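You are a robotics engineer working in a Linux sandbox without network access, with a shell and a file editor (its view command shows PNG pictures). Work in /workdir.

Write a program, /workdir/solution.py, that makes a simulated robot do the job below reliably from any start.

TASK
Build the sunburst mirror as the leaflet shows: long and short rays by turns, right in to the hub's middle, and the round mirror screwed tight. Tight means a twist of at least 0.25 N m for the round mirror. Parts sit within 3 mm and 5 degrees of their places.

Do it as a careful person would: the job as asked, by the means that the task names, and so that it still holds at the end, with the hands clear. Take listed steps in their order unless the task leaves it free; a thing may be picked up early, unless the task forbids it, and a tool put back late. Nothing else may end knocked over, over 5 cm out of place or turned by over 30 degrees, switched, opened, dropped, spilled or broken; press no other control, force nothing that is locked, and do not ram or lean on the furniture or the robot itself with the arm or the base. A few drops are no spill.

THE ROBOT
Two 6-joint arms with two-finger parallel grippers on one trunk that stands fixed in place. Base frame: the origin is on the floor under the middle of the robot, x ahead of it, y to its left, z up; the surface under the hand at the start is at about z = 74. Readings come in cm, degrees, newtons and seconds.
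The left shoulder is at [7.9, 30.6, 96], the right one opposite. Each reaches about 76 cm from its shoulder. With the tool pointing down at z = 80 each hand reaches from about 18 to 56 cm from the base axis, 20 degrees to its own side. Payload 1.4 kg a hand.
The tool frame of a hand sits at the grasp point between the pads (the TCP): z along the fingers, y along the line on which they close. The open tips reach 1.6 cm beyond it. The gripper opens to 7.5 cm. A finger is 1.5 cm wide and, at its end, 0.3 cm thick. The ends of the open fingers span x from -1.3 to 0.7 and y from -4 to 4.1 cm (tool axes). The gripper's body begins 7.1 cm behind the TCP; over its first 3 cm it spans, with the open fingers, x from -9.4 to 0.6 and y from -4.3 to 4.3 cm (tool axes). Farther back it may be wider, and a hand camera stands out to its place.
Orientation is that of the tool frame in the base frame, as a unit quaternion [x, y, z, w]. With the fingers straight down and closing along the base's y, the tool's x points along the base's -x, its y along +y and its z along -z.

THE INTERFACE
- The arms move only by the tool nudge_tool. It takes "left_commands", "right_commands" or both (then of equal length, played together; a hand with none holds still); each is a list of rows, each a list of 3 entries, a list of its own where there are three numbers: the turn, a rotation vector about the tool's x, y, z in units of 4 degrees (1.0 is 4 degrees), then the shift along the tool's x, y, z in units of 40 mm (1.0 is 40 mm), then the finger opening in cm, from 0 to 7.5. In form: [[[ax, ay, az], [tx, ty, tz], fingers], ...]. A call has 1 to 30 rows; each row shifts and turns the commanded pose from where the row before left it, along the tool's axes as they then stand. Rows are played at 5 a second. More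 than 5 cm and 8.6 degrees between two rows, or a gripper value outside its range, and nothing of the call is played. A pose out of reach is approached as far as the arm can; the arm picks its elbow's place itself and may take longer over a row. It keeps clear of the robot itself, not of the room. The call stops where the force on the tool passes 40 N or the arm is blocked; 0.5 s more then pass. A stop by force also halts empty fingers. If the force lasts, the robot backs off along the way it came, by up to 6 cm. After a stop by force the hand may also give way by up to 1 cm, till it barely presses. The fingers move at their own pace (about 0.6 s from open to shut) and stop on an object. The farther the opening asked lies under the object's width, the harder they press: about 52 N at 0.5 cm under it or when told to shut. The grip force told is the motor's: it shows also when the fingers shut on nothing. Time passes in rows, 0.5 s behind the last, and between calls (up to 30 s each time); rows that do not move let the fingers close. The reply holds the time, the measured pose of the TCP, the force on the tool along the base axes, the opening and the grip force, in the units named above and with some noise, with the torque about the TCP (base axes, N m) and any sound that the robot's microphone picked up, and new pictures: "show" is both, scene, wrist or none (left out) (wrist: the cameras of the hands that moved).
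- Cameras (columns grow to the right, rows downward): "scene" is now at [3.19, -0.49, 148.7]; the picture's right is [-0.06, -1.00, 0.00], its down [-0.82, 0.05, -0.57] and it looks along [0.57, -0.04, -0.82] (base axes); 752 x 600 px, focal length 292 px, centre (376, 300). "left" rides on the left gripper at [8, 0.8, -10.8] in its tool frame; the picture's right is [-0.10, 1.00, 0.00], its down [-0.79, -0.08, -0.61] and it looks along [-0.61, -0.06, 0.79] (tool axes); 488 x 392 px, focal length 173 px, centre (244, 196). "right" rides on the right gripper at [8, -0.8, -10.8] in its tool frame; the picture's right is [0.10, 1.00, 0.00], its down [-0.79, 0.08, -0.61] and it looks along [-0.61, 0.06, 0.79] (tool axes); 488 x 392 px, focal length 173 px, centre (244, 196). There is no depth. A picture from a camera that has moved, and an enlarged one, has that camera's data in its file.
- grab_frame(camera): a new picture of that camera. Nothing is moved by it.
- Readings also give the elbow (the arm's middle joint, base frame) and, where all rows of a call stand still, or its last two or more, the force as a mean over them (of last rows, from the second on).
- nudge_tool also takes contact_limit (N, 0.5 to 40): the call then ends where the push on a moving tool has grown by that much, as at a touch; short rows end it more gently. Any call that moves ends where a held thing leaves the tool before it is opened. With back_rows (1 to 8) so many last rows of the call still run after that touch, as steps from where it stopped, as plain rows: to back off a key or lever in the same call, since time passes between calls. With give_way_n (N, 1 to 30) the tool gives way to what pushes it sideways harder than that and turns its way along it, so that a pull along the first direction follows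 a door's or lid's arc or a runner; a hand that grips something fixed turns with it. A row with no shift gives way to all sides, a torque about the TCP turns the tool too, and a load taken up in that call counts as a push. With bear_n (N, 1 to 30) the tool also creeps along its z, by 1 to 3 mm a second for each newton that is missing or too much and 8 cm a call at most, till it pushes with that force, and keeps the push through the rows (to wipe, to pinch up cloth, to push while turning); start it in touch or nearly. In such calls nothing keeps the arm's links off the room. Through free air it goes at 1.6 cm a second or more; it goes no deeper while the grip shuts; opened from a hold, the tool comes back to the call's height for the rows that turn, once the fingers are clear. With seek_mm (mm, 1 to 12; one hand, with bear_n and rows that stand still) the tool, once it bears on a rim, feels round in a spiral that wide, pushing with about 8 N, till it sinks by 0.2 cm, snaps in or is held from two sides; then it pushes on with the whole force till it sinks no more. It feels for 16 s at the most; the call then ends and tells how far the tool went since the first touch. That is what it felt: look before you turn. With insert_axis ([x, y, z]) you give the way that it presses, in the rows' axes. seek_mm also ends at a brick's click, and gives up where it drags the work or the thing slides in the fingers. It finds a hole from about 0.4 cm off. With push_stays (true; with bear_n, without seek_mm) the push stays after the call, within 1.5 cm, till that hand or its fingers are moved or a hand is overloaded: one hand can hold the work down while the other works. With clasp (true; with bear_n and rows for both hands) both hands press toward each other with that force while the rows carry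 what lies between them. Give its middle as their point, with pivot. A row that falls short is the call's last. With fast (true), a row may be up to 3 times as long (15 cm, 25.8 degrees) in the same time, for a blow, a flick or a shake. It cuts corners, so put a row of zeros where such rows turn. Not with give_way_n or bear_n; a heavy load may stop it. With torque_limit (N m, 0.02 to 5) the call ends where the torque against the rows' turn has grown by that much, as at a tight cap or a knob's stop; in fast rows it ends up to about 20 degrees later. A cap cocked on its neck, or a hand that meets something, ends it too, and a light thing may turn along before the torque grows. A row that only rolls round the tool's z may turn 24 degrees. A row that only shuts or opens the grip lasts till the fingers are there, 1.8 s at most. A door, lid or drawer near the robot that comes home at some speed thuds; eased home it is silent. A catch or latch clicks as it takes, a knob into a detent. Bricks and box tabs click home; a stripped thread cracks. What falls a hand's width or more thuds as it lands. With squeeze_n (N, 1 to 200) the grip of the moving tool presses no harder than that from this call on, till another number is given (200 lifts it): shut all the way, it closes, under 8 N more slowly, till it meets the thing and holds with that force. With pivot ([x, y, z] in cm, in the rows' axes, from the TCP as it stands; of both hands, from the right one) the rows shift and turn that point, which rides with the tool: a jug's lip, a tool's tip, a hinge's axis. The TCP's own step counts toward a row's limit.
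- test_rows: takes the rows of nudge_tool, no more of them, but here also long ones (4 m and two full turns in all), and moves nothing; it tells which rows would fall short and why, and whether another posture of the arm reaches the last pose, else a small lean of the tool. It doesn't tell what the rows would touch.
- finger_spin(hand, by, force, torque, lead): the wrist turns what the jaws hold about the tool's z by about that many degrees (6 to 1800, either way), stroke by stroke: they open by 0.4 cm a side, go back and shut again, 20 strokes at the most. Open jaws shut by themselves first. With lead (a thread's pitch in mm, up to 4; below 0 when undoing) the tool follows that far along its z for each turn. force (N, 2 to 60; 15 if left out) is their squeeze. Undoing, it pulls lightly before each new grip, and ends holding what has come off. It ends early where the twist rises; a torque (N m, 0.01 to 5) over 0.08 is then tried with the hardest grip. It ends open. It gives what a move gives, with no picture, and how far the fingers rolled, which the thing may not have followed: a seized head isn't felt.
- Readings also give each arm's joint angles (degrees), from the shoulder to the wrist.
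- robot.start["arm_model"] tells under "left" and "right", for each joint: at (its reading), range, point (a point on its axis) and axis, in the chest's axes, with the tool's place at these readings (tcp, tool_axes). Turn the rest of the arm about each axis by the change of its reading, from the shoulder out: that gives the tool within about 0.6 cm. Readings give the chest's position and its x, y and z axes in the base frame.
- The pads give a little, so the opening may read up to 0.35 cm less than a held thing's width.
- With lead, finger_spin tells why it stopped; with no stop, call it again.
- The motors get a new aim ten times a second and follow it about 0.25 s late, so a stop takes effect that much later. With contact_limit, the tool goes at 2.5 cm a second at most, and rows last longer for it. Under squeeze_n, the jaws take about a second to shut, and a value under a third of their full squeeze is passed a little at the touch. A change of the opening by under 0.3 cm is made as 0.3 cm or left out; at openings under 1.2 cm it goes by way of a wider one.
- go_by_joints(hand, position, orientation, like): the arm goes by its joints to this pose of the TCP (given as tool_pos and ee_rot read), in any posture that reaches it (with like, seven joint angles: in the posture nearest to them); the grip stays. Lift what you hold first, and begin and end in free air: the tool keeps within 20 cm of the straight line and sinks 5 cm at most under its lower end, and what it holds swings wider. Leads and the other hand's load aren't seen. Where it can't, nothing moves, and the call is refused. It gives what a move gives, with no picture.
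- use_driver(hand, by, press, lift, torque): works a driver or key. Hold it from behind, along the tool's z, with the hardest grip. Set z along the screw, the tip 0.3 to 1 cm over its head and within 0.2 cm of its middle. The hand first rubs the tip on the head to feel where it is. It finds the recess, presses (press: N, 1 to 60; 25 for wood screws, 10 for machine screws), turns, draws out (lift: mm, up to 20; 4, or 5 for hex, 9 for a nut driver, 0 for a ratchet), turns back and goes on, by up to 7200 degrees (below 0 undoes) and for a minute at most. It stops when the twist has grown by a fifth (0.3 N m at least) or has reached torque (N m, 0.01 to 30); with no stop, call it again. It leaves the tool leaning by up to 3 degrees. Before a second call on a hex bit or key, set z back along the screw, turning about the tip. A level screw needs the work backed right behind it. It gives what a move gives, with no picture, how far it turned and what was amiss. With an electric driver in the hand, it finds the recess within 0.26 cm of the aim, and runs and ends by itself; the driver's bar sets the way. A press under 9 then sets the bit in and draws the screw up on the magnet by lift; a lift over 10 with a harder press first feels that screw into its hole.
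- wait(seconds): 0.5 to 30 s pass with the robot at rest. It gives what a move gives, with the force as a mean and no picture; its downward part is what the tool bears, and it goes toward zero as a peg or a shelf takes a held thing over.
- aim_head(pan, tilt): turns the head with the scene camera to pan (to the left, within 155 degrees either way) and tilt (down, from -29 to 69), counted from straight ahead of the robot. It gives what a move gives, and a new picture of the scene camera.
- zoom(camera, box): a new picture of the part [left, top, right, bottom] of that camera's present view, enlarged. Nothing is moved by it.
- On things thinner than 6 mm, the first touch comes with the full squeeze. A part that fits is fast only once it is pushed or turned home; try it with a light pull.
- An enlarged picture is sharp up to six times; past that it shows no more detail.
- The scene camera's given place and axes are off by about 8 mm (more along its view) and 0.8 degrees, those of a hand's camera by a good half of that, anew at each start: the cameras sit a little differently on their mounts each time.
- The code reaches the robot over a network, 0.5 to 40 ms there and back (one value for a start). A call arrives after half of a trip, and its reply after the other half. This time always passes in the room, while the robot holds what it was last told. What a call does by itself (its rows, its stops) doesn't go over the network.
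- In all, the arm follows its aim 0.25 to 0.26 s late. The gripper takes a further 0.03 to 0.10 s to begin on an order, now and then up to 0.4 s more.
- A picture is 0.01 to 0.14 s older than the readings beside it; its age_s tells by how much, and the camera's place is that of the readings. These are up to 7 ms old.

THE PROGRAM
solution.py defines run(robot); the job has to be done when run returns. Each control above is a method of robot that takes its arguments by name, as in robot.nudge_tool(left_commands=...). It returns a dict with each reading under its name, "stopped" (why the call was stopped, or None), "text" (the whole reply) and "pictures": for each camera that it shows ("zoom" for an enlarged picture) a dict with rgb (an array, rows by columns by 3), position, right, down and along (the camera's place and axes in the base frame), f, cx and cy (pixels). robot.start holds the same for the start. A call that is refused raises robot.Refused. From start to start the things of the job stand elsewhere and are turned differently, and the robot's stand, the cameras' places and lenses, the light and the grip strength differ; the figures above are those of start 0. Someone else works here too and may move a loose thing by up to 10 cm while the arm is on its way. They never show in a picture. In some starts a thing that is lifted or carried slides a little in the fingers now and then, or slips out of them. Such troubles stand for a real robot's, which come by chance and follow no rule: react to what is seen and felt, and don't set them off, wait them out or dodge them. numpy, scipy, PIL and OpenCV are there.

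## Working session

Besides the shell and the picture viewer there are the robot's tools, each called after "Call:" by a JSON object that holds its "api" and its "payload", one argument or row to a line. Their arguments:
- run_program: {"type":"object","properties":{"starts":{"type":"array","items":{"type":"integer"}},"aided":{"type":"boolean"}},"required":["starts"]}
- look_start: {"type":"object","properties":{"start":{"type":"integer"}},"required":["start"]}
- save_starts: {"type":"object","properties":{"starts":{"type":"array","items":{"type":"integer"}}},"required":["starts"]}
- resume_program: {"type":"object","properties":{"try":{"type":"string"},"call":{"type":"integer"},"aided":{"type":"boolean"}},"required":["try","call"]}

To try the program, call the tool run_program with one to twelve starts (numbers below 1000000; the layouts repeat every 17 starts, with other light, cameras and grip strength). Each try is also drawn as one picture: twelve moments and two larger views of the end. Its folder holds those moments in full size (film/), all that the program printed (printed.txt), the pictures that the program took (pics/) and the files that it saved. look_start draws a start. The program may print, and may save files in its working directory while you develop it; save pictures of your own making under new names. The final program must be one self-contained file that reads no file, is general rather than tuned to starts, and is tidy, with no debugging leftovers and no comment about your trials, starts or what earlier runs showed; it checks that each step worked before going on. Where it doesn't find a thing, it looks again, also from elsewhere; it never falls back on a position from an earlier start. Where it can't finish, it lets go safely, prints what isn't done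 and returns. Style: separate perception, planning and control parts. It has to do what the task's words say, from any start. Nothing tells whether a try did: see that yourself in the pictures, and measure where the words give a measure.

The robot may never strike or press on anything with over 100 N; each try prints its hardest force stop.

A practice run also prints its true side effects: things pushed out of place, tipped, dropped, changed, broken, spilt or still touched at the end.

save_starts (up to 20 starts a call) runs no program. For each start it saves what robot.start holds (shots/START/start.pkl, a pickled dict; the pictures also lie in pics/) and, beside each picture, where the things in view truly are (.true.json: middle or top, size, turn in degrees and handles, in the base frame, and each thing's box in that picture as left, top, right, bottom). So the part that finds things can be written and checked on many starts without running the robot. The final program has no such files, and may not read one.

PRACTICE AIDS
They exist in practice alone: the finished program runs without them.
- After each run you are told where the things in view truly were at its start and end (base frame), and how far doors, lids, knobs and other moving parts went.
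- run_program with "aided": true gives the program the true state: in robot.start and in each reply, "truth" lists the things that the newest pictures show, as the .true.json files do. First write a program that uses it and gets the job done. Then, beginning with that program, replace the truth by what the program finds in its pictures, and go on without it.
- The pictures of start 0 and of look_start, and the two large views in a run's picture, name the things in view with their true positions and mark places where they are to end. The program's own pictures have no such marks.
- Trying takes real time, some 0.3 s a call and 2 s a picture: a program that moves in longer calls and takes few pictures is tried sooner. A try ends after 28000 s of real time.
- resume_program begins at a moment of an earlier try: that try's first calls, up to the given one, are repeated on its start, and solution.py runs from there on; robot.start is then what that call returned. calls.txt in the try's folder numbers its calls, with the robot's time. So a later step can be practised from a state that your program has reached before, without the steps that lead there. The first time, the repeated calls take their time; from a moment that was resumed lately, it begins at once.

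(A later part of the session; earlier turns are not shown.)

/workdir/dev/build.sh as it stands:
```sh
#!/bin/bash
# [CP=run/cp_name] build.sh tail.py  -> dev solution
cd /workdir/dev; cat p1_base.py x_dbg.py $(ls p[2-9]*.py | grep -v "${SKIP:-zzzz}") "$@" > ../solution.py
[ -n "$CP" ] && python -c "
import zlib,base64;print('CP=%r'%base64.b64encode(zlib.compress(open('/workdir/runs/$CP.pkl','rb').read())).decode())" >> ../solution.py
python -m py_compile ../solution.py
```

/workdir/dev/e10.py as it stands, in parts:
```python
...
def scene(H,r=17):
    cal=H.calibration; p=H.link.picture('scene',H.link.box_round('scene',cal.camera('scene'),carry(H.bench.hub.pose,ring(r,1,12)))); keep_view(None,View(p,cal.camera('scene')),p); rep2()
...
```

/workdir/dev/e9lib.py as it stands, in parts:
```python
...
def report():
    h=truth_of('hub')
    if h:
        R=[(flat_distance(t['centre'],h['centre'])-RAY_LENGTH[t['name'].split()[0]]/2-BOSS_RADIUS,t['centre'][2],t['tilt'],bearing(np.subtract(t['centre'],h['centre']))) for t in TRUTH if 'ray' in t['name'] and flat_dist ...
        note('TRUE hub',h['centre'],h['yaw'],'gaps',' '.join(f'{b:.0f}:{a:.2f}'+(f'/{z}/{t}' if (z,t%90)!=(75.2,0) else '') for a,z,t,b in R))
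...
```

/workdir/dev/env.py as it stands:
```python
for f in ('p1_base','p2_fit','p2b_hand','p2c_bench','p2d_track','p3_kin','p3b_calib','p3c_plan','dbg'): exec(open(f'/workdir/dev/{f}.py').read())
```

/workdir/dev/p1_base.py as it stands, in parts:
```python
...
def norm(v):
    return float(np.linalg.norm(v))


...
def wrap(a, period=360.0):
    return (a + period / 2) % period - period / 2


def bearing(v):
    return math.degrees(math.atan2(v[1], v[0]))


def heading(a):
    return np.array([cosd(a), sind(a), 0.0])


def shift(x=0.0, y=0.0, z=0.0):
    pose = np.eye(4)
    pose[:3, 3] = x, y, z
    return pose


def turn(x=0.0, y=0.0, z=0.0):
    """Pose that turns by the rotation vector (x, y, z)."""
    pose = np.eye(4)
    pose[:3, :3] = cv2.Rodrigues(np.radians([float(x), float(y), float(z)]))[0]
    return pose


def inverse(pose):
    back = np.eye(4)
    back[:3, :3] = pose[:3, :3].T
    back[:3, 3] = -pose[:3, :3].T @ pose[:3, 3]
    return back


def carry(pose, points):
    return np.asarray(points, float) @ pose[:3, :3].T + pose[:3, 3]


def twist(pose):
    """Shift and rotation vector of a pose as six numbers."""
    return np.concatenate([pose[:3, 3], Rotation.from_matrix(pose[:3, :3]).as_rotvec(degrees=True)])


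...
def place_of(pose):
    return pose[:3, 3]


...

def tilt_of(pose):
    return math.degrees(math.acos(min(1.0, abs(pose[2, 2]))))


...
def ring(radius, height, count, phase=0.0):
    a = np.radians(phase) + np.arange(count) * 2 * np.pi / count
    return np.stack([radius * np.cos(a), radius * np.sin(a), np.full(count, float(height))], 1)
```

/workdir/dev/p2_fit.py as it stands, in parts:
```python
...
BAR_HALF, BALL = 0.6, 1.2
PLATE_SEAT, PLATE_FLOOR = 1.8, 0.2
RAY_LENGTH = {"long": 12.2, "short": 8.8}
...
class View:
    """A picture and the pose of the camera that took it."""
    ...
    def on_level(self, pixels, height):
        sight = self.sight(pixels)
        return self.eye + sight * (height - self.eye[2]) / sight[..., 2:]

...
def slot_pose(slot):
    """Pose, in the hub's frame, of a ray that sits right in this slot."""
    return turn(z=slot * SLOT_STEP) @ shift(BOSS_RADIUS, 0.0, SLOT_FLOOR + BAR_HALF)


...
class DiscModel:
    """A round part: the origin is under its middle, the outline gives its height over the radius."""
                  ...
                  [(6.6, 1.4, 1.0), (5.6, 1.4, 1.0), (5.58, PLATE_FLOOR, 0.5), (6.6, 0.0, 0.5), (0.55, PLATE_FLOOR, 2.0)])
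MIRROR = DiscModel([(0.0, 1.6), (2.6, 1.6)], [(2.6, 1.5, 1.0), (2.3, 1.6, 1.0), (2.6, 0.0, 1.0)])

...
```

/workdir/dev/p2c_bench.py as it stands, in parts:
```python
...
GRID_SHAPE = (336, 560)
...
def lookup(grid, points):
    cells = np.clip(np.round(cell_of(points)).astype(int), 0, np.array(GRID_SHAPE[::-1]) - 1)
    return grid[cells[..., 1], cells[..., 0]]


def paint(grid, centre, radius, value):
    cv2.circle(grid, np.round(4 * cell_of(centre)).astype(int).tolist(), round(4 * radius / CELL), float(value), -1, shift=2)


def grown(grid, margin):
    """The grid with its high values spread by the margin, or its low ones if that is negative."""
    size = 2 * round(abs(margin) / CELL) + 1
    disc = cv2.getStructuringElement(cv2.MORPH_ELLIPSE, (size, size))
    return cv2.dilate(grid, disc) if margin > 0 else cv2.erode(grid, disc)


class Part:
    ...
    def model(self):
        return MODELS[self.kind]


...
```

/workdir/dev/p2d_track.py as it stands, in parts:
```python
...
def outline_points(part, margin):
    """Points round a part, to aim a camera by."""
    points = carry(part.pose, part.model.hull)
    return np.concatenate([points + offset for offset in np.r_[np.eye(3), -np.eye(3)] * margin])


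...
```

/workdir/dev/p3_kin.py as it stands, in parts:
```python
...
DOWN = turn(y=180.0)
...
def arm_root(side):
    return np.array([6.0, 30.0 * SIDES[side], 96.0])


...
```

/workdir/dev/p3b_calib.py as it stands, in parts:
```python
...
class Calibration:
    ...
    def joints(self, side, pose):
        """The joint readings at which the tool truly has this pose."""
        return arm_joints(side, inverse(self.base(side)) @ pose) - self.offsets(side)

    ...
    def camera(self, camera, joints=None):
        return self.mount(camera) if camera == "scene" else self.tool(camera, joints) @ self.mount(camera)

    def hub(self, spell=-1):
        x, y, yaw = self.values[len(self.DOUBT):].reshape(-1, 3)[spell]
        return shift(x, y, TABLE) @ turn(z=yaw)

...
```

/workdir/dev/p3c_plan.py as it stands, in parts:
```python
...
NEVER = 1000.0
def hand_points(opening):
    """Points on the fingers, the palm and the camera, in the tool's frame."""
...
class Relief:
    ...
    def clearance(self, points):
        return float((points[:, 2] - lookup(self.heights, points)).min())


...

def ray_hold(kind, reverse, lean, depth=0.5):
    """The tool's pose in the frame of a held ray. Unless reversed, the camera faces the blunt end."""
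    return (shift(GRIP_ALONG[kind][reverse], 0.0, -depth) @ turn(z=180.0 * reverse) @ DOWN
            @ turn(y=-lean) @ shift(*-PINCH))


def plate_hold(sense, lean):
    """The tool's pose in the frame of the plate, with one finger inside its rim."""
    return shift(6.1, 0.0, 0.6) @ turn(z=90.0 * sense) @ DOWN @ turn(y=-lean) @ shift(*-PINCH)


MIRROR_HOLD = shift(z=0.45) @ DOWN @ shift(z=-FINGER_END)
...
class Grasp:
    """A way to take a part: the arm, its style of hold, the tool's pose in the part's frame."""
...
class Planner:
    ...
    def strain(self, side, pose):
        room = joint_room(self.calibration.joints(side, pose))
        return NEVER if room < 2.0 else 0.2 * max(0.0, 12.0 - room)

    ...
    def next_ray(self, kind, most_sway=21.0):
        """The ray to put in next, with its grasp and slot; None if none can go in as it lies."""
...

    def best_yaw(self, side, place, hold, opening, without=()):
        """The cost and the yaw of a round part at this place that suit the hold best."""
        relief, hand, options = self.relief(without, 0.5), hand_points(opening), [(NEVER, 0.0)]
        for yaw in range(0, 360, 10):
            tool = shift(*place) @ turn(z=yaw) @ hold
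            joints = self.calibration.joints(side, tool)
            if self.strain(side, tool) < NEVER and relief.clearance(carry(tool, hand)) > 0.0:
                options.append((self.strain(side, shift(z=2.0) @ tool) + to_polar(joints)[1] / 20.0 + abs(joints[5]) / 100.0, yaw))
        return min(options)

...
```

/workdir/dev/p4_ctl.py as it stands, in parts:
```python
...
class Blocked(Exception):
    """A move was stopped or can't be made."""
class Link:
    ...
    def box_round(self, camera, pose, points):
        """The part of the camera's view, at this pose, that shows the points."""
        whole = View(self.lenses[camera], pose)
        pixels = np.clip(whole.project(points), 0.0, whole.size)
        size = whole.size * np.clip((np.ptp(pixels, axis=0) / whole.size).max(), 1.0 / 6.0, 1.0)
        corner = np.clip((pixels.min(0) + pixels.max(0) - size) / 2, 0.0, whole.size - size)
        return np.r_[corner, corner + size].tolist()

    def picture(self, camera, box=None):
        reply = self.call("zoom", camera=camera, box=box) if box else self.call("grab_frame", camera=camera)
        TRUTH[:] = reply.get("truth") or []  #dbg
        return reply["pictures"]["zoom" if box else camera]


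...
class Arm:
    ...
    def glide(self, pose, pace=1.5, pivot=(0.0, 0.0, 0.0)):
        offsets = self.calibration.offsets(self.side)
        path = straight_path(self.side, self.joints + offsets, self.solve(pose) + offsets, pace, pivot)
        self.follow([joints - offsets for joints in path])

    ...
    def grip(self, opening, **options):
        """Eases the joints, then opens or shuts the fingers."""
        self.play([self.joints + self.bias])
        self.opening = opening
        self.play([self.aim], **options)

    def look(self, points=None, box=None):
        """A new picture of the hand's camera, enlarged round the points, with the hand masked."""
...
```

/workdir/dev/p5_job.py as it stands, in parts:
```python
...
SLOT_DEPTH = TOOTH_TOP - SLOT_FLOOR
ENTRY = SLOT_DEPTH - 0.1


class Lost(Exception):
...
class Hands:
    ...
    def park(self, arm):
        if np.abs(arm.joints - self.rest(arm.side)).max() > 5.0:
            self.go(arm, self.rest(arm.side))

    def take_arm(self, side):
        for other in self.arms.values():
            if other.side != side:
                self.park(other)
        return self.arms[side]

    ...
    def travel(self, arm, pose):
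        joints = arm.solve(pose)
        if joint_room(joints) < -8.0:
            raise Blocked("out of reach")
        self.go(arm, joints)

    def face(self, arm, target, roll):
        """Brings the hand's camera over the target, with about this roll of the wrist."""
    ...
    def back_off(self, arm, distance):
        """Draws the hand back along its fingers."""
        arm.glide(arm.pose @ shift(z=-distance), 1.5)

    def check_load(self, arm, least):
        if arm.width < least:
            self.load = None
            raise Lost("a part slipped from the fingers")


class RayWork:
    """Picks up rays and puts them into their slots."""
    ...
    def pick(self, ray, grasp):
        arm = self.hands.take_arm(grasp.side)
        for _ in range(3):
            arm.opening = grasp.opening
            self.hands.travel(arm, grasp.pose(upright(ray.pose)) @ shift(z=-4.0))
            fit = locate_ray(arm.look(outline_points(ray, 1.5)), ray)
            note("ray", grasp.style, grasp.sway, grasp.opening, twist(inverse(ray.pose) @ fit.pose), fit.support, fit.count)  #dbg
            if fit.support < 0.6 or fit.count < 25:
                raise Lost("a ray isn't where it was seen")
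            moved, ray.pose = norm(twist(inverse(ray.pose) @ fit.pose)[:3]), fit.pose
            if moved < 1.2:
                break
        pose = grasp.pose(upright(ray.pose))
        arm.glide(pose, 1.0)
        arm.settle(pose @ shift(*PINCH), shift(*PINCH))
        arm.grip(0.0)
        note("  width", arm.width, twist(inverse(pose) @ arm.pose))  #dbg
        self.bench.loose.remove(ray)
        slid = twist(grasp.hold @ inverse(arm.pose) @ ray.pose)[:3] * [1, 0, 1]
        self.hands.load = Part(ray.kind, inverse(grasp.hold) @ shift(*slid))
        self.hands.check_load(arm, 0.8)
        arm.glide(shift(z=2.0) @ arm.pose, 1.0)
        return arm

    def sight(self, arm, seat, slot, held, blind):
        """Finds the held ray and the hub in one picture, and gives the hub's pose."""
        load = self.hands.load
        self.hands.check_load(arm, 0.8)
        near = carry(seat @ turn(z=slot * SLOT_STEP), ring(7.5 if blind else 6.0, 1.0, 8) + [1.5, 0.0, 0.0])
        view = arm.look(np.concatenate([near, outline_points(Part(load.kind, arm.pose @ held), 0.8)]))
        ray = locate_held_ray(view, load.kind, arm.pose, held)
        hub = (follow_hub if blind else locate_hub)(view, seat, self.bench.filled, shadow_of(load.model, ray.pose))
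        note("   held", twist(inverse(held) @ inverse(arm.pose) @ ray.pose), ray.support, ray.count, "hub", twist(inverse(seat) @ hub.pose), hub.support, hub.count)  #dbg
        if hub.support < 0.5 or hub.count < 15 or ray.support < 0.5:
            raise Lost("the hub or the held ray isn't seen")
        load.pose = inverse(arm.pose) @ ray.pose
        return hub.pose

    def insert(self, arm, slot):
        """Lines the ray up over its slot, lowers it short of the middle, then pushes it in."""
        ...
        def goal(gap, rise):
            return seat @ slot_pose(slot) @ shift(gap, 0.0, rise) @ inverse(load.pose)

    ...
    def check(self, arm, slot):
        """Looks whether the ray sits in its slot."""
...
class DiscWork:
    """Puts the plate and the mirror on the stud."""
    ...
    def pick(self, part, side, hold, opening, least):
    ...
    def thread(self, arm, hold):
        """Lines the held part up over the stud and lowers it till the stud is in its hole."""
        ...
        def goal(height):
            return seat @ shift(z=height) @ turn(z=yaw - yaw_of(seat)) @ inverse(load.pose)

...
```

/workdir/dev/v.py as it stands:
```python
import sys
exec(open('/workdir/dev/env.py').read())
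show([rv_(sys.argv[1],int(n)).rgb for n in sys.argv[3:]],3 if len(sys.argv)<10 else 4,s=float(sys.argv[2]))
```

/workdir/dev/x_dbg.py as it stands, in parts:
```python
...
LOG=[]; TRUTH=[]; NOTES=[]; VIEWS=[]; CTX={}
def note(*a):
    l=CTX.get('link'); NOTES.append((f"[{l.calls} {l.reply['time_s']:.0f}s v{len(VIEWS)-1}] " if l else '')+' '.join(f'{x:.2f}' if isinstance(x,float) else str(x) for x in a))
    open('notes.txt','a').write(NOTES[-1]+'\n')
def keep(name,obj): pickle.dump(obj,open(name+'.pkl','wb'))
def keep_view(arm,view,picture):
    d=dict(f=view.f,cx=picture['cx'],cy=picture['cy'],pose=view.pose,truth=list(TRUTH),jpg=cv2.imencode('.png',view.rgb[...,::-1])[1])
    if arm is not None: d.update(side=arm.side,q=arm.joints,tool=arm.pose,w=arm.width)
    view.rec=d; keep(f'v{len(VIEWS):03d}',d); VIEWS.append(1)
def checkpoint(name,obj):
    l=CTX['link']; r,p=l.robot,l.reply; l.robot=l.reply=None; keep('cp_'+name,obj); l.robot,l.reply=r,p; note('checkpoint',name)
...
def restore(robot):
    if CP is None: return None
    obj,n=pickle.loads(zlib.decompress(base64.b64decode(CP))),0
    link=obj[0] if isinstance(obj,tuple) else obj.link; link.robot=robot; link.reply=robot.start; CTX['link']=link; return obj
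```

View /tmp/a.png

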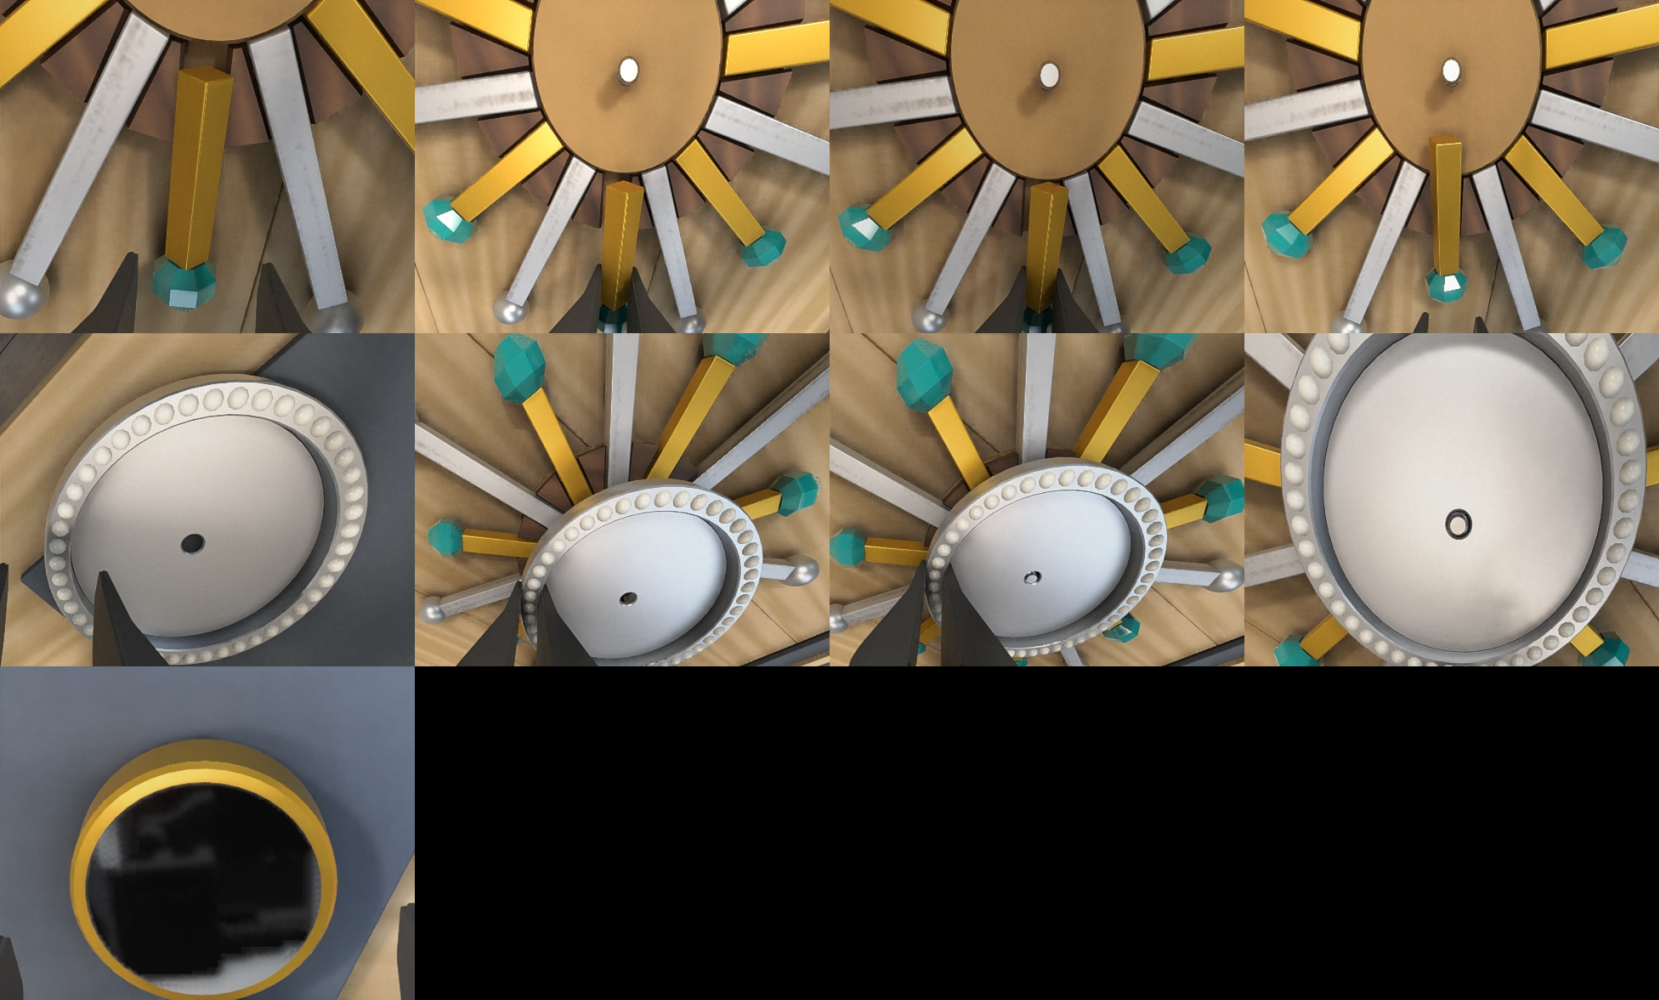

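```bash
cd /workdir/dev; cat > t24.py <<'E'
exec(open('/workdir/dev/env.py').read())
from scipy.optimize import least_squares
v=rv_('021_start0',11); print(v.eye,v.f)
im=cv2.resize(v.rgb,None,fx=3,fy=3,interpolation=cv2.INTER_CUBIC)
cv2.imwrite('/tmp/a.png',im[200:,150:1350,::-1])
E
python t24.py; grep -l -i "round mirror" ../shots/*/pics/*.true.json | head; python - <<'E'
import json,glob
for f in sorted(glob.glob('/workdir/shots/*/pics/*scene.true.json')):
    d=json.load(open(f)); d=d if isinstance(d,list) else d.get('things',d)
    for t in d:
        if 'mirror' in t['name'] and 'leaf' not in t['name']: print(f.split('/')[3],t)
E
```

```text
[31.94 35.32 91.36] 897.4
```

View /tmp/a.png

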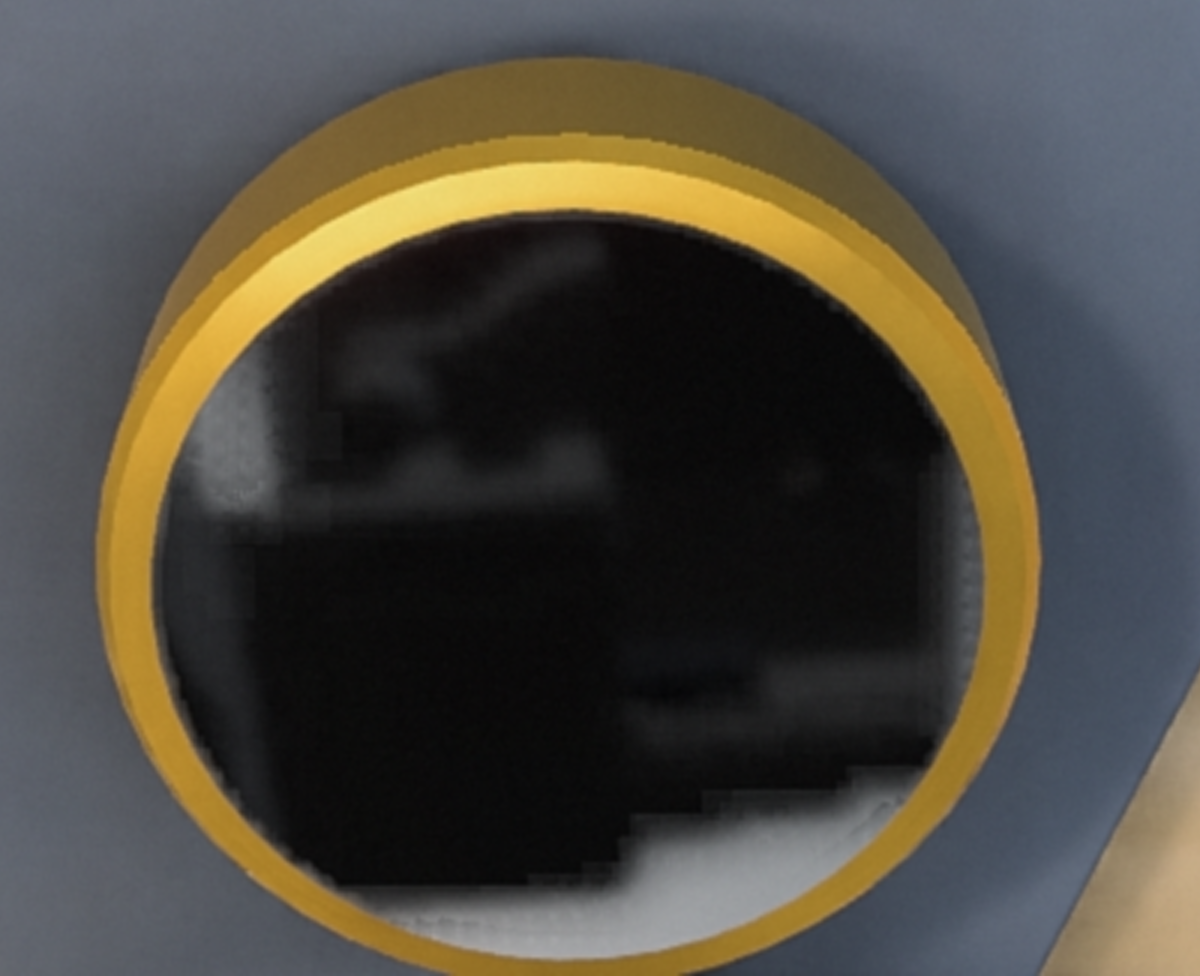

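```bash
cd /workdir/dev; cat > t24.py <<'E'
exec(open('/workdir/dev/env.py').read())
from scipy.optimize import least_squares
v=rv_('021_start0',11)
P=[[(570,57),(400,90),(750,100),(250,195),(900,220),(160,340),(990,365)],[(570,133),(400,163),(750,175),(250,255),(900,280),(97,570),(1040,555),(130,400),(1020,650),(140,735),(930,835)],[(570,161),(400,192),(750,203),(110,570),(1025,560)],[(570,210),(153,580),(985,580),(570,960),(350,265),(800,280),(300,865),(850,855)]]
P=[(np.array(p)+[150,200])/3 for p in P]
def res(x):
    cx,cy,R,h1,r2,h2,r3=x
    return np.concatenate([np.linalg.norm(v.on_level(p,74.8+h)[:,:2]-[cx,cy],axis=1)-r for p,h,r in zip(P,(0,h1,h2,h2),(R,R,r2,r3))])
s=least_squares(res,[39,36,2.8,1.5,2.7,1.6,2.4]); print(s.x,np.abs(s.fun).max())
E
python t24.py; sed -n 1,12p ../runs/021_start0/calls.txt | cut -c1-150; cat ../shots/0/pics/*scene.true.json | head -c 600
```

```text
[39.88 35.99  2.91  1.4   2.83  1.54  2.56] 0.06240934242726759
1 3.4 s nudge_tool
2 7.1 s nudge_tool
3 8.1 s aim_head
4 8.1 s zoom
5 14.7 s nudge_tool
6 16.6 s nudge_tool
7 16.6 s zoom
8 20.1 s nudge_tool
9 20.1 s zoom
10 23.1 s nudge_tool
11 23.1 s zoom
12 25.1 s nudge_tool
{"time_s": 0.0, "things": [{"name": "slotted hub", "centre": [42.0, -12.9, 75.6], "size": [13.6, 13.6, 3.3], "yaw": 119.0, "tilt": 0, "foot_top_z": [74.0, 77.3], "box": [386, 309, 433, 353]}, {"name": "long ray", "centre": [28.3, 27.4, 76.0], "size": [12.2, 2.4, 2.4], "yaw": 77.0, "tilt": 0, "foot_top_z": [74.8, 77.2], "box": [234, 377, 282, 392]}, {"name": "short ray", "centre": [23.0, -28.4, 75.0], "size": [8.8, 2.4, 2.4], "yaw": 88.0, "tilt": 175, "foot_top_z": [73.4, 76.5], "box": [463, 388, 499, 399]}, {"name": "long ray", "centre": [32.6, 26.4, 76.0], "size": [12.2, 2.4, 2.4], "yaw": 77.
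```

```bash
cd /workdir/dev; python - <<'E'
s=open('p2_fit.py').read()
s=s.replace('''MIRROR = DiscModel([(0.0, 1.6), (2.6, 1.6)], [(2.6, 1.5, 1.0), (2.3, 1.6, 1.0), (2.6, 0.0, 1.0)])''',
'''MIRROR = DiscModel([(0.0, 1.54), (2.82, 1.54), (2.9, 1.4)], [(2.9, 1.4, 0.7), (2.55, 1.54, 1.5), (2.9, 0.0, 1.0)])''')
open('p2_fit.py','w').write(s)
s=open('p3c_plan.py').read()
s=s.replace('''def ray_hold(kind''','''def lying(kind, place, yaw):
    """The pose of a ray that lies flat on the ground with its middle over this place."""
    length = RAY_LENGTH[kind]
    pitch = math.degrees((BALL - BAR_HALF) / (length - BALL))
    return shift(*place) @ turn(z=yaw) @ shift(-length / 2, 0.0, BAR_HALF) @ turn(y=-pitch)


def ray_hold(kind''')
s=s.replace('''    def best_yaw(self''','''    def resting_place(self, side, load, taken):
        """The tool's pose that lays the held ray on free ground where it is easy to take again."""
        relief, hand = self.relief(margin=2.0), hand_points(2.6)
        free = grown(self.bench.bare, -1.0) > 0
        free &= (relief.heights < self.bench.ground + 0.1) & (taken == 0)
        rolled = load.pose @ turn(x=90.0 * round(roll_of(DOWN @ load.pose) / -90.0))
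        again = [ray_hold(load.kind, *style) for style in ((False, 0.0), (False, 26.0), (True, 0.0))]
        best = (NEVER, None)
        for reach, swing, yaw in itertools.product(range(22, 52, 3), range(-80, 81, 6), range(0, 360, 30)):
            place = arm_root(side) + reach * heading(swing)
            place[2] = lookup(self.bench.ground, place)
            pose = lying(load.kind, place, yaw)
            hull = carry(pose, load.model.hull)
            if lookup(free, hull).all() and np.ptp(lookup(self.bench.ground, hull)) < 0.1:
                later = sum(min(self.strain(side, pose @ hold), 6.0) for hold in again) + abs(reach - 36.0) / 10.0
                for roll in (0.0, 15.0, -15.0) if later < best[0] else ():
                    tool = shift(z=0.3) @ pose @ turn(x=roll) @ inverse(rolled)
                    cost = later + self.strain(side, tool) + (roll / 15.0) ** 2 + (tilt_of(tool) / 25.0) ** 2
                    if cost < best[0] and relief.clearance(carry(tool, hand)) > -0.15:
                        best = (cost, (tool, pose))
        return best[1]

    def best_yaw(self''')
open('p3c_plan.py','w').write(s)
s=open('p1_base.py').read()
s=s.replace('''def tilt_of(pose)''','''def roll_of(pose):
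    """How far the pose is turned about its x from lying level."""
    return bearing((pose[2, 2], pose[2, 1]))


def tilt_of(pose)''')
open('p1_base.py','w').write(s)
s=open('p5_job.py').read()
s=s.replace('''        slid = twist(grasp.hold @ inverse(arm.pose) @ ray.pose)[:3] * [1, 0, 1]
        self.hands.load = Part(ray.kind, inverse(grasp.hold) @ shift(*slid))
''','''        slid = twist(grasp.hold @ inverse(arm.pose) @ ray.pose)[:3] * [1, 0, 1]
        roll = wrap(roll_of(ray.pose) - grasp.sway, 90.0) if arm.width > SQUARE_GRIP else 0.0
        self.hands.load = Part(ray.kind, inverse(grasp.hold) @ shift(*slid) @ turn(x=roll))
''')
s=s.replace('''ENTRY = SLOT_DEPTH - 0.1
''','''ENTRY = SLOT_DEPTH - 0.1
SQUARE_GRIP = 1.2
''')
s=s.replace('''    def sight(self, arm, seat, slot, held, blind):''','''    def lay_down(self, arm, taken):
        """Lays the held ray on free ground."""
        load = self.hands.load
        place = self.planner.resting_place(arm.side, load, taken)
        if place is None:
            raise Blocked("no room to lay a ray down")
        tool, pose = place
        note("  lay", twist(pose), tilt_of(tool))  #dbg
        self.hands.travel(arm, shift(z=2.5) @ tool)
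        self.hands.check_load(arm, 0.8)
        arm.glide(tool, 0.8)
        arm.grip(2.6)
        self.hands.load = None
        self.bench.loose.append(Part(load.kind, pose))
        self.hands.back_off(arm, 3.0)

    def sight(self, arm, seat, slot, held, blind):''')
open('p5_job.py','w').write(s)
E
cat > e11.py <<'E'
def rep2():
    note('TRUE',[(t['name'],t['centre'],t['yaw'],t['tilt']) for t in TRUTH if 'ray' not in t['name'] and 'leaf' not in t['name']]); report()
def scene(H,r=17):
    cal=H.calibration; p=H.link.picture('scene',H.link.box_round('scene',cal.camera('scene'),carry(H.bench.hub.pose,ring(r,1,12)))); keep_view(None,View(p,cal.camera('scene')),p); rep2()
def run(robot):
    H=restore(robot); W=RayWork(H); D=DiscWork(H); b=H.bench
    b.bare[int((24-8)/.25):int((55-8)/.25),int((-24+70)/.25):int((15+70)/.25)]=1; b.bare[int((22-8)/.25):int((60-8)/.25),int((-68+70)/.25):int((-54+70)/.25)]=1; b.bare[int((38-8)/.25):int((54-8)/.25),int((-52+70)/.25):int((-37+70)/.25)]=1
    b.ground[int((37-8)/.25):int((55-8)/.25),int((-53+70)/.25):int((-36+70)/.25)]=74.8
    taken=np.zeros(GRID_SHAPE,np.uint8); paint(taken,place_of(b.hub.pose),17.5,1)
    try:
        arm=H.take_arm('right'); del b.filled[13]; b.loose.append(Part('short',b.hub.pose@slot_pose(13)@shift(.6,0,.25)@turn(x=45)))
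        ray,g,slot=H.planner.next_ray('short'); arm=W.pick(ray,g); W.lay_down(arm,taken)
        for sway in (14,-21,28,-7):
            ray=b.loose[-1]; g=Grasp('right',0,ray_hold('short',False,0,.2),0,2.6,sway); arm=W.pick(ray,g); note('SWAY',sway,arm.width,[(t['centre'],t['yaw'],t['tilt']) for t in TRUTH if 'short' in t['name']][-1:]); W.lay_down(arm,taken)
        ray,g,slot=H.planner.next_ray('short'); arm=W.pick(ray,g); W.insert(arm,slot); W.check(arm,slot); report(); checkpoint('rays',H)
        plate=[p for p in b.loose if p.kind=='plate'][0]; hold=plate_hold(1,0)
        arm=D.pick(plate,'right',hold,3.2,.6); seat,goal=D.thread(arm,hold); rep2()
        arm.glide(goal(PLATE_SEAT+.05),.3); seat=D.sight(arm,seat,H.load.pose,True); note('down',twist(inverse(seat)@arm.pose@H.load.pose)); arm.grip(2.6); H.load=None
        b.stacked.append(Part('plate',b.hub.pose@shift(z=PLATE_SEAT))); H.back_off(arm,3); H.face(arm,place_of(b.hub.pose),arm.joints[5]); arm.look(outline_points(b.hub,2)); H.park(arm); scene(H); checkpoint('plate',H)
        m=[p for p in b.loose if p.kind=='mirror'][0]; arm=D.pick(m,'left',MIRROR_HOLD,7.4,4.5); checkpoint('mirror',H); seat,goal=D.thread(arm,MIRROR_HOLD); scene(H); checkpoint('on',H)
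    finally: keep('log',LOG)
E
CP=019_start0/cp_short ./build.sh e9lib.py e11.py
```

```text
(no output)
```

Call:
{"api": "resume_program", "payload": {
  "try": "019_start0",
  "call": 485,
  "aided": true
}}

```text
start 0: the program crashed; ended at 704 s after 38 calls; force stops 0; side effects: none; picture: runs/022_start0/film.png
truly, at the start (base frame, cm): slotted hub middle [42.0, -12.9, 75.6], turned 119.0 degrees; long ray middle [28.3, 27.4, 76.0], turned 77.0 degrees; short ray middle [23.0, -28.4, 75.0], turned 88.0 degrees; long ray middle [32.6, 26.4, 76.0], turned 77.0 degrees; short ray middle [31.6, -31.4, 76.0], turned -90.0 degrees; long ray middle [36.8, 25.4, 76.0], turned 77.0 degrees; short ray middle [36.0, -31.4, 76.0], turned -90.0 degrees; long ray middle [41.0, 24.4, 76.0], turned 77.0 degrees; short ray middle [40.3, -31.4, 76.0], turned -90.0 degrees; long ray middle [45.3, 23.5, 76.0], turned 77.0 degrees; short ray middle [44.7, -31.4, 76.0], turned -90.0 degrees; long ray middle [49.5, 22.5, 76.0], turned 77.0 degrees; short ray middle [49.0, -31.4, 76.0], turned -90.0 degrees; long ray middle [53.7, 21.5, 76.0], turned 77.0 degrees; short ray middle [53.4, -31.4, 76.0], turned -90.0 degrees; pearl rimmed plate middle [28.7, -45.8, 75.5], turned 2.0 degrees
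truly, at the end (base frame, cm): slotted hub middle [39.7, -6.0, 75.6], turned 120.0 degrees; long ray middle [43.4, 3.2, 75.2], turned 67.0 degrees; short ray middle [32.9, -1.4, 75.2], turned 146.0 degrees; long ray middle [32.5, -12.9, 75.2], turned -136.0 degrees; short ray middle [43.7, -13.1, 75.2], turned -61.0 degrees; long ray middle [34.8, 2.6, 75.2], turned 119.0 degrees; short ray middle [29.5, -58.4, 75.0], turned 30.0 degrees; long ray middle [29.9, -4.7, 75.2], turned 173.0 degrees; short ray middle [47.8, -7.3, 75.2], turned -10.0 degrees; long ray middle [49.2, -3.2, 75.2], turned 16.0 degrees; short ray middle [45.7, -0.5, 75.2], turned 43.0 degrees; long ray middle [40.5, -16.0, 75.2], turned -85.0 degrees; short ray middle [31.8, -8.4, 75.2], turned -163.0 degrees; long ray middle [47.8, -11.6, 75.2], turned -35.0 degrees; short ray middle [36.7, -13.6, 75.2], turned -111.0 degrees; pearl rimmed plate middle [28.7, -45.8, 75.5], turned 2.0 degrees
Traceback (most recent call last):
  File "solution.py", line 1660, in run
    ray=b.loose[-1]; g=Grasp('right',0,ray_hold('short',False,0,.2),0,2.6,sway); arm=W.pick(ray,g); note('SWAY',sway,arm.width,[(t['centre'],t['yaw'],t['tilt']) for t in TRUTH if 'short' in t['name']][-1:]); W.lay_down(arm,taken)
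                                                                                     ~~~~~~^^^^^^^
  File "solution.py", line 1411, in pick
    self.hands.travel(arm, grasp.pose(upright(ray.pose)) @ shift(z=-4.0))
    ~~~~~~~~~~~~~~~~~^^^^^^^^^^^^^^^^^^^^^^^^^^^^^^^^^^^^^^^^^^^^^^^^^^^^
  File "solution.py", line 1379, in travel
    raise Blocked("out of reach")
sol.Blocked: out of reach
```

```bash
cd /workdir; cut -c1-200 runs/022_start0/notes.txt
```

```text
[487 646s v0] ray ('right', False, 0.0) 0.00 3.60 [ 0.38 -0.28 -0.24  1.97 -0.04 -1.39] 0.87 92
[492 652s v0]   width 1.56 [-0.05 -0.27 -0.44 -0.4   0.24  0.25]
[493 654s v0]   lay [ 40.77 -38.25  75.4   -3.55  -3.55 -89.95] 28.37
[501 670s v1] ray 0 14 2.60 [-0.52  0.19 -0.49 44.75  0.06  3.53] 0.80 84
[505 675s v1]   width 1.09 [-0.03  0.07 -0.01 -0.03 -0.1   0.11]
[506 676s v1] SWAY 14 1.09 [([36.7, -13.6, 75.2], -111.0, 0)]
[506 676s v1]   lay [ 25.97 -60.54  74.6    1.18  -4.42  29.98] 4.52
[513 690s v2] ray 0 -21 2.60 [ 0.09 -0.1  -0.13 -0.35 -0.02 -0.74] 0.90 91
[517 694s v2]   width 1.11 [-0.07 -0.01 -0.07 -0.1  -0.05  0.01]
[518 696s v2] SWAY -21 1.09 [([36.7, -13.6, 75.2], -111.0, 0)]
[518 696s v2]   lay [ 25.97 -60.54  74.6    1.18  -4.42  29.98] 4.52
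```

```bash
cd /workdir/dev; python v.py 022_start0 0.7 0 1 2; sed -i 's/for sway in (14,-21,28,-7)/for sway in (14,-21,-28)/' e11.py; CP=019_start0/cp_short ./build.sh e9lib.py e11.py
```

```text
(no output)
```

View /tmp/a.png

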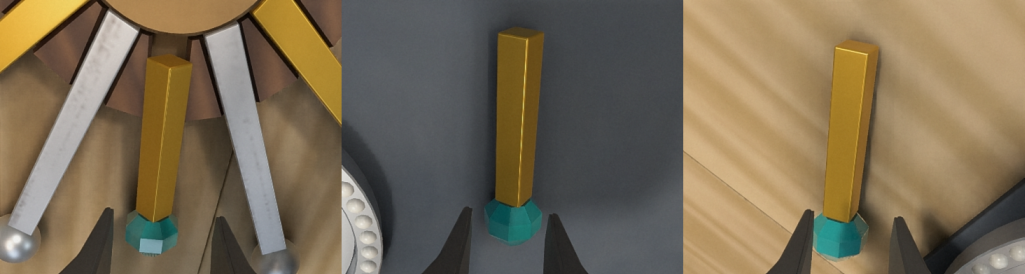

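Call:
{"api": "resume_program", "payload": {
  "try": "019_start0",
  "call": 485,
  "aided": true
}}

```text
start 0: the program ran to its end; ended at 861 s after 167 calls; force stops 0; side effects: sun mirror is still touched; picture: runs/023_start0/film.png
truly, at the start (base frame, cm): slotted hub middle [42.0, -12.9, 75.6], turned 119.0 degrees; long ray middle [28.3, 27.4, 76.0], turned 77.0 degrees; short ray middle [23.0, -28.4, 75.0], turned 88.0 degrees; long ray middle [32.6, 26.4, 76.0], turned 77.0 degrees; short ray middle [31.6, -31.4, 76.0], turned -90.0 degrees; long ray middle [36.8, 25.4, 76.0], turned 77.0 degrees; short ray middle [36.0, -31.4, 76.0], turned -90.0 degrees; long ray middle [41.0, 24.4, 76.0], turned 77.0 degrees; short ray middle [40.3, -31.4, 76.0], turned -90.0 degrees; long ray middle [45.3, 23.5, 76.0], turned 77.0 degrees; short ray middle [44.7, -31.4, 76.0], turned -90.0 degrees; long ray middle [49.5, 22.5, 76.0], turned 77.0 degrees; short ray middle [49.0, -31.4, 76.0], turned -90.0 degrees; long ray middle [53.7, 21.5, 76.0], turned 77.0 degrees; short ray middle [53.4, -31.4, 76.0], turned -90.0 degrees; pearl rimmed plate middle [28.7, -45.8, 75.5], turned 2.0 degrees
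truly, at the end (base frame, cm): slotted hub middle [39.7, -6.0, 75.7], turned 120.0 degrees; long ray middle [43.4, 3.2, 75.3], turned 68.0 degrees; short ray middle [32.9, -1.4, 75.3], turned 146.0 degrees; long ray middle [32.5, -12.9, 75.2], turned -136.0 degrees; short ray middle [43.7, -13.1, 75.2], turned -61.0 degrees; long ray middle [34.8, 2.6, 75.3], turned 119.0 degrees; short ray middle [39.1, 2.2, 75.3], turned 94.0 degrees; long ray middle [29.8, -4.7, 75.3], turned 173.0 degrees; short ray middle [45.7, -0.4, 75.3], turned 43.0 degrees; long ray middle [40.5, -16.0, 75.2], turned -85.0 degrees; short ray middle [31.8, -8.5, 75.2], turned -163.0 degrees; long ray middle [47.9, -11.6, 75.2], turned -35.0 degrees; short ray middle [36.7, -13.6, 75.2], turned -112.0 degrees; pearl rimmed plate middle [39.7, -6.1, 76.6], turned 75.0 degrees; round mirror middle [39.7, -6.0, 77.6], turned -78.0 degrees; short ray board middle [40.8, -39.5, 75.8], turned -90.0 degrees
```

```bash
cd /workdir; cut -c1-230 runs/023_start0/notes.txt | tail -n +10; cd dev; python v.py 023_start0 0.7 $(ls ../runs/023_start0 | grep '^v' | tail -6 | sed 's/v0*//;s/.pkl//')
```

```text
[525 703s v2] SWAY -21 1.09 [([36.7, -13.6, 75.2], -111.0, 0)]
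[525 703s v2]   lay [ 25.97 -60.54  74.6    1.18  -4.42  29.98] 4.52
[532 714s v3] ray 0 -28 2.60 [ 0.23 -0.17 -0.09 -0.52 -0.11  0.58] 0.89 89
[543 725s v3]   width 1.09 [-0.13 -0.06 -0.33  0.33  0.68 -0.7 ]
[544 726s v3] SWAY -28 1.09 [([36.7, -13.6, 75.2], -111.0, 0)]
[544 726s v3]   lay [ 25.97 -60.54  74.6    1.18  -4.42  29.98] 4.52
[551 736s v4] ray ('right', False, 0.0) 0.00 3.60 [-0.38 -0.25  0.17 -0.26  0.9   0.44] 0.88 70
[555 740s v4]   width 1.09 [-0.01 -0.06  0.06  0.24  0.05 -0.18]
[559 750s v5]    held [ 0.12  0.01  0.03 -0.06 -0.04  0.13] 0.96 35 hub [ 0.01 -0.13  0.05  0.16  0.03 -0.19] 0.81 348
[559 750s v5]      off [ 0.66 -0.11  2.2  -0.28 -0.5   0.73] [0.2  0.35 0.74]
[567 756s v6]    held [ 0.   -0.   -0.    0.14 -0.23  0.11] 0.96 40 hub [-0.14 -0.04  0.03  0.26 -0.18 -0.08] 0.75 297
[567 756s v6]      off [ 0.75 -0.    0.93  0.38  0.09  0.33] [0.69 0.06 0.74]
[569 760s v7]    held [ 0.01  0.01 -0.03  0.28 -0.25  0.19] 0.98 40 hub [ 0.03  0.07 -0.04  0.04  0.03 -0.05] 0.75 280
[569 760s v7]      in [0.55 0.06 0.11 1.03 0.56 0.33]
[570 763s v7]      end [-0.02 -0.15 -0.04 -0.06 -0.35  0.15]
[575 768s v8]    check 0.83 [-0.02 -0.01 -0.01  0.02  0.06 -0.12] 0.98 69
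[575 768s v8] TRUE hub [39.7, -6.0, 75.6] 120.00 gaps 68:-0.08 146:0.01 -136:0.07 -61:-0.05 120:-0.00 94:-0.08 172:-0.01 -9:0.00 16:0.00 43:-0.06 -85:0.13 -163:0.06 -34:0.03 -112:-0.03
[575 768s v8] checkpoint rays
[577 774s v9] plate 220 [ 0.09 -0.17 -0.12 -0.74  0.99 -0.  ] 0.79 191
[582 780s v9]   width 1.06 [-0.02  0.06  0.05 -0.04 -0.44 -0.08]
[585 787s v10]    held [-0.01  0.71  0.1  -0.13  0.23 -0.01] 0.72 133 hub [-0.05  0.18 -0.22 -0.1  -0.17  0.1 ] 0.88 506
[585 787s v10]      off [ 0.27 -1.41  1.64] [ 0.29 -0.64 -0.1 ] 0.98
[595 796s v11]    held [ 0.07  0.68  0.22 -0.16 -0.26 -0.01] 0.78 158 hub [-0.03  0.02  0.    0.   -0.06 -0.13] 0.88 439
[595 796s v11]      off [-0.   -0.11  0.32] [ 0.01  0.1  -0.1 ] 0.42
[604 804s v12]    held [ 0.07  0.68  0.21 -0.45 -0.15 -0.01] 0.80 159 hub [-0.02 -0.06  0.   -0.01 -0.02 -0.01] 0.88 452
[604 804s v12]      off [-0.11 -0.08  0.03] [-0.11 -0.02 -0.1 ] 0.89
[613 812s v13]    held [ 0.07  0.67  0.22 -0.2  -0.2  -0.01] 0.76 158 hub [-0.03  0.    0.    0.   -0.03 -0.05] 0.88 448
[613 812s v13]      off [ 0.06 -0.17  0.23] [ 0.06 -0.01 -0.1 ] 0.52
[615 814s v14]    held [ 0.08  0.67  0.21 -0.55 -0.09  0.  ] 0.75 158 hub [ 0.03  0.05 -0.02 -0.01  0.01 -0.05] 0.88 457
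[615 814s v14]      off [-0.09  0.09 -0.62] [-0.1  -0.18 -0.1 ] 1.81
[615 814s v14] TRUE [('slotted hub', [39.7, -6.0, 75.6], 120.0, 0), ('pearl rimmed plate', [39.7, -6.1, 77.3], 75.0, 1)]
[615 814s v14] TRUE hub [39.7, -6.0, 75.6] 120.00 gaps 68:-0.08 146:0.01 -136:0.07 -61:-0.05 120:-0.00 94:-0.08 172:-0.01 -9:0.00 16:0.00 43:-0.06 -85:0.13 -163:0.06 -34:0.03 -112:-0.03
[617 817s v15]    held [-0.01  0.01  0.    0.09 -0.09 -0.  ] 0.76 159 hub [ 0.14 -0.13  0.01 -0.07  0.12  0.16] 0.88 485
[617 817s v15] down [  -0.12    0.07    2.01    0.47    0.8  -179.83]
[625 830s v17] TRUE [('slotted hub', [39.7, -6.0, 75.6], 120.0, 0), ('pearl rimmed plate', [39.7, -6.1, 76.5], 75.0, 0)]
[625 830s v17] TRUE hub [39.7, -6.0, 75.6] 120.00 gaps 68:-0.08 146:0.01 -136:0.07 -61:0.04 120:-0.00 94:-0.08 172:-0.01 -9:0.00 16:0.00 43:-0.06 -85:0.13 -163:0.06 -34:0.03 -112:-0.03
[625 830s v17] checkpoint plate
[627 834s v18] mirror 10 [ 0.18 -0.09  0.18  0.55  0.2   0.  ] 1.00 80
[633 841s v18]   width 5.65 [ 0.    0.06 -0.04 -0.01 -0.47 -0.06]
[634 843s v18] checkpoint mirror
[636 848s v19]    held [ 0.03 -0.03 -0.12  0.29  1.49 -0.  ] 0.98 66 hub [-0.11  0.13 -0.11 -0.06 -0.06 -0.01] 0.83 529
[636 848s v19]      off [0.05 0.02 1.32] [ 0.56  0.17 -0.1 ] 1.99
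[646 857s v20]    held [ 0.02 -0.03 -0.09  0.57  1.53  0.  ] 0.97 65 hub [ 0.04 -0.19 -0.   -0.01 -0.    0.07] 0.92 525
[646 857s v20]      off [-0.12  0.17  0.5 ] [ 0.11  0.23 -0.1 ] 0.86
[649 859s v21]    held [ 0.03 -0.03 -0.1   0.54  1.6  -0.  ] 0.98 66 hub [-0.01  0.03 -0.   -0.01 -0.01 -0.06] 0.90 512
[649 859s v21]      off [-0.07 -0.05  0.13] [ 0.01 -0.03 -0.1 ] 0.64
[651 861s v22]    held [ 0.01 -0.03 -0.09  0.41  2.29 -0.  ] 0.97 62 hub [ 0.05  0.05 -0.01 -0.   -0.09 -0.08] 0.89 503
[651 861s v22]      off [ 0.04  0.02 -0.41] [-0.08 -0.02 -0.1 ] 1.32
[652 861s v23] TRUE [('slotted hub', [39.7, -6.0, 75.7], 120.0, 1), ('pearl rimmed plate', [39.7, -6.1, 76.6], 75.0, 1)]
[652 861s v23] TRUE hub [39.7, -6.0, 75.7] 120.00 gaps 68:0.02/75.3/1 146:0.01/75.3/179 -136:0.07/75.2/1 -61:-0.05 120:-0.00/75.3/1 94:0.02/75.3/1 173:0.08/75.3/1 -9:0.00/75.2/1 16:0.00/75.2/1 43:0.01/75.3/1 -85:0.13 -162:0.09/75.
[652 861s v23] checkpoint on
```

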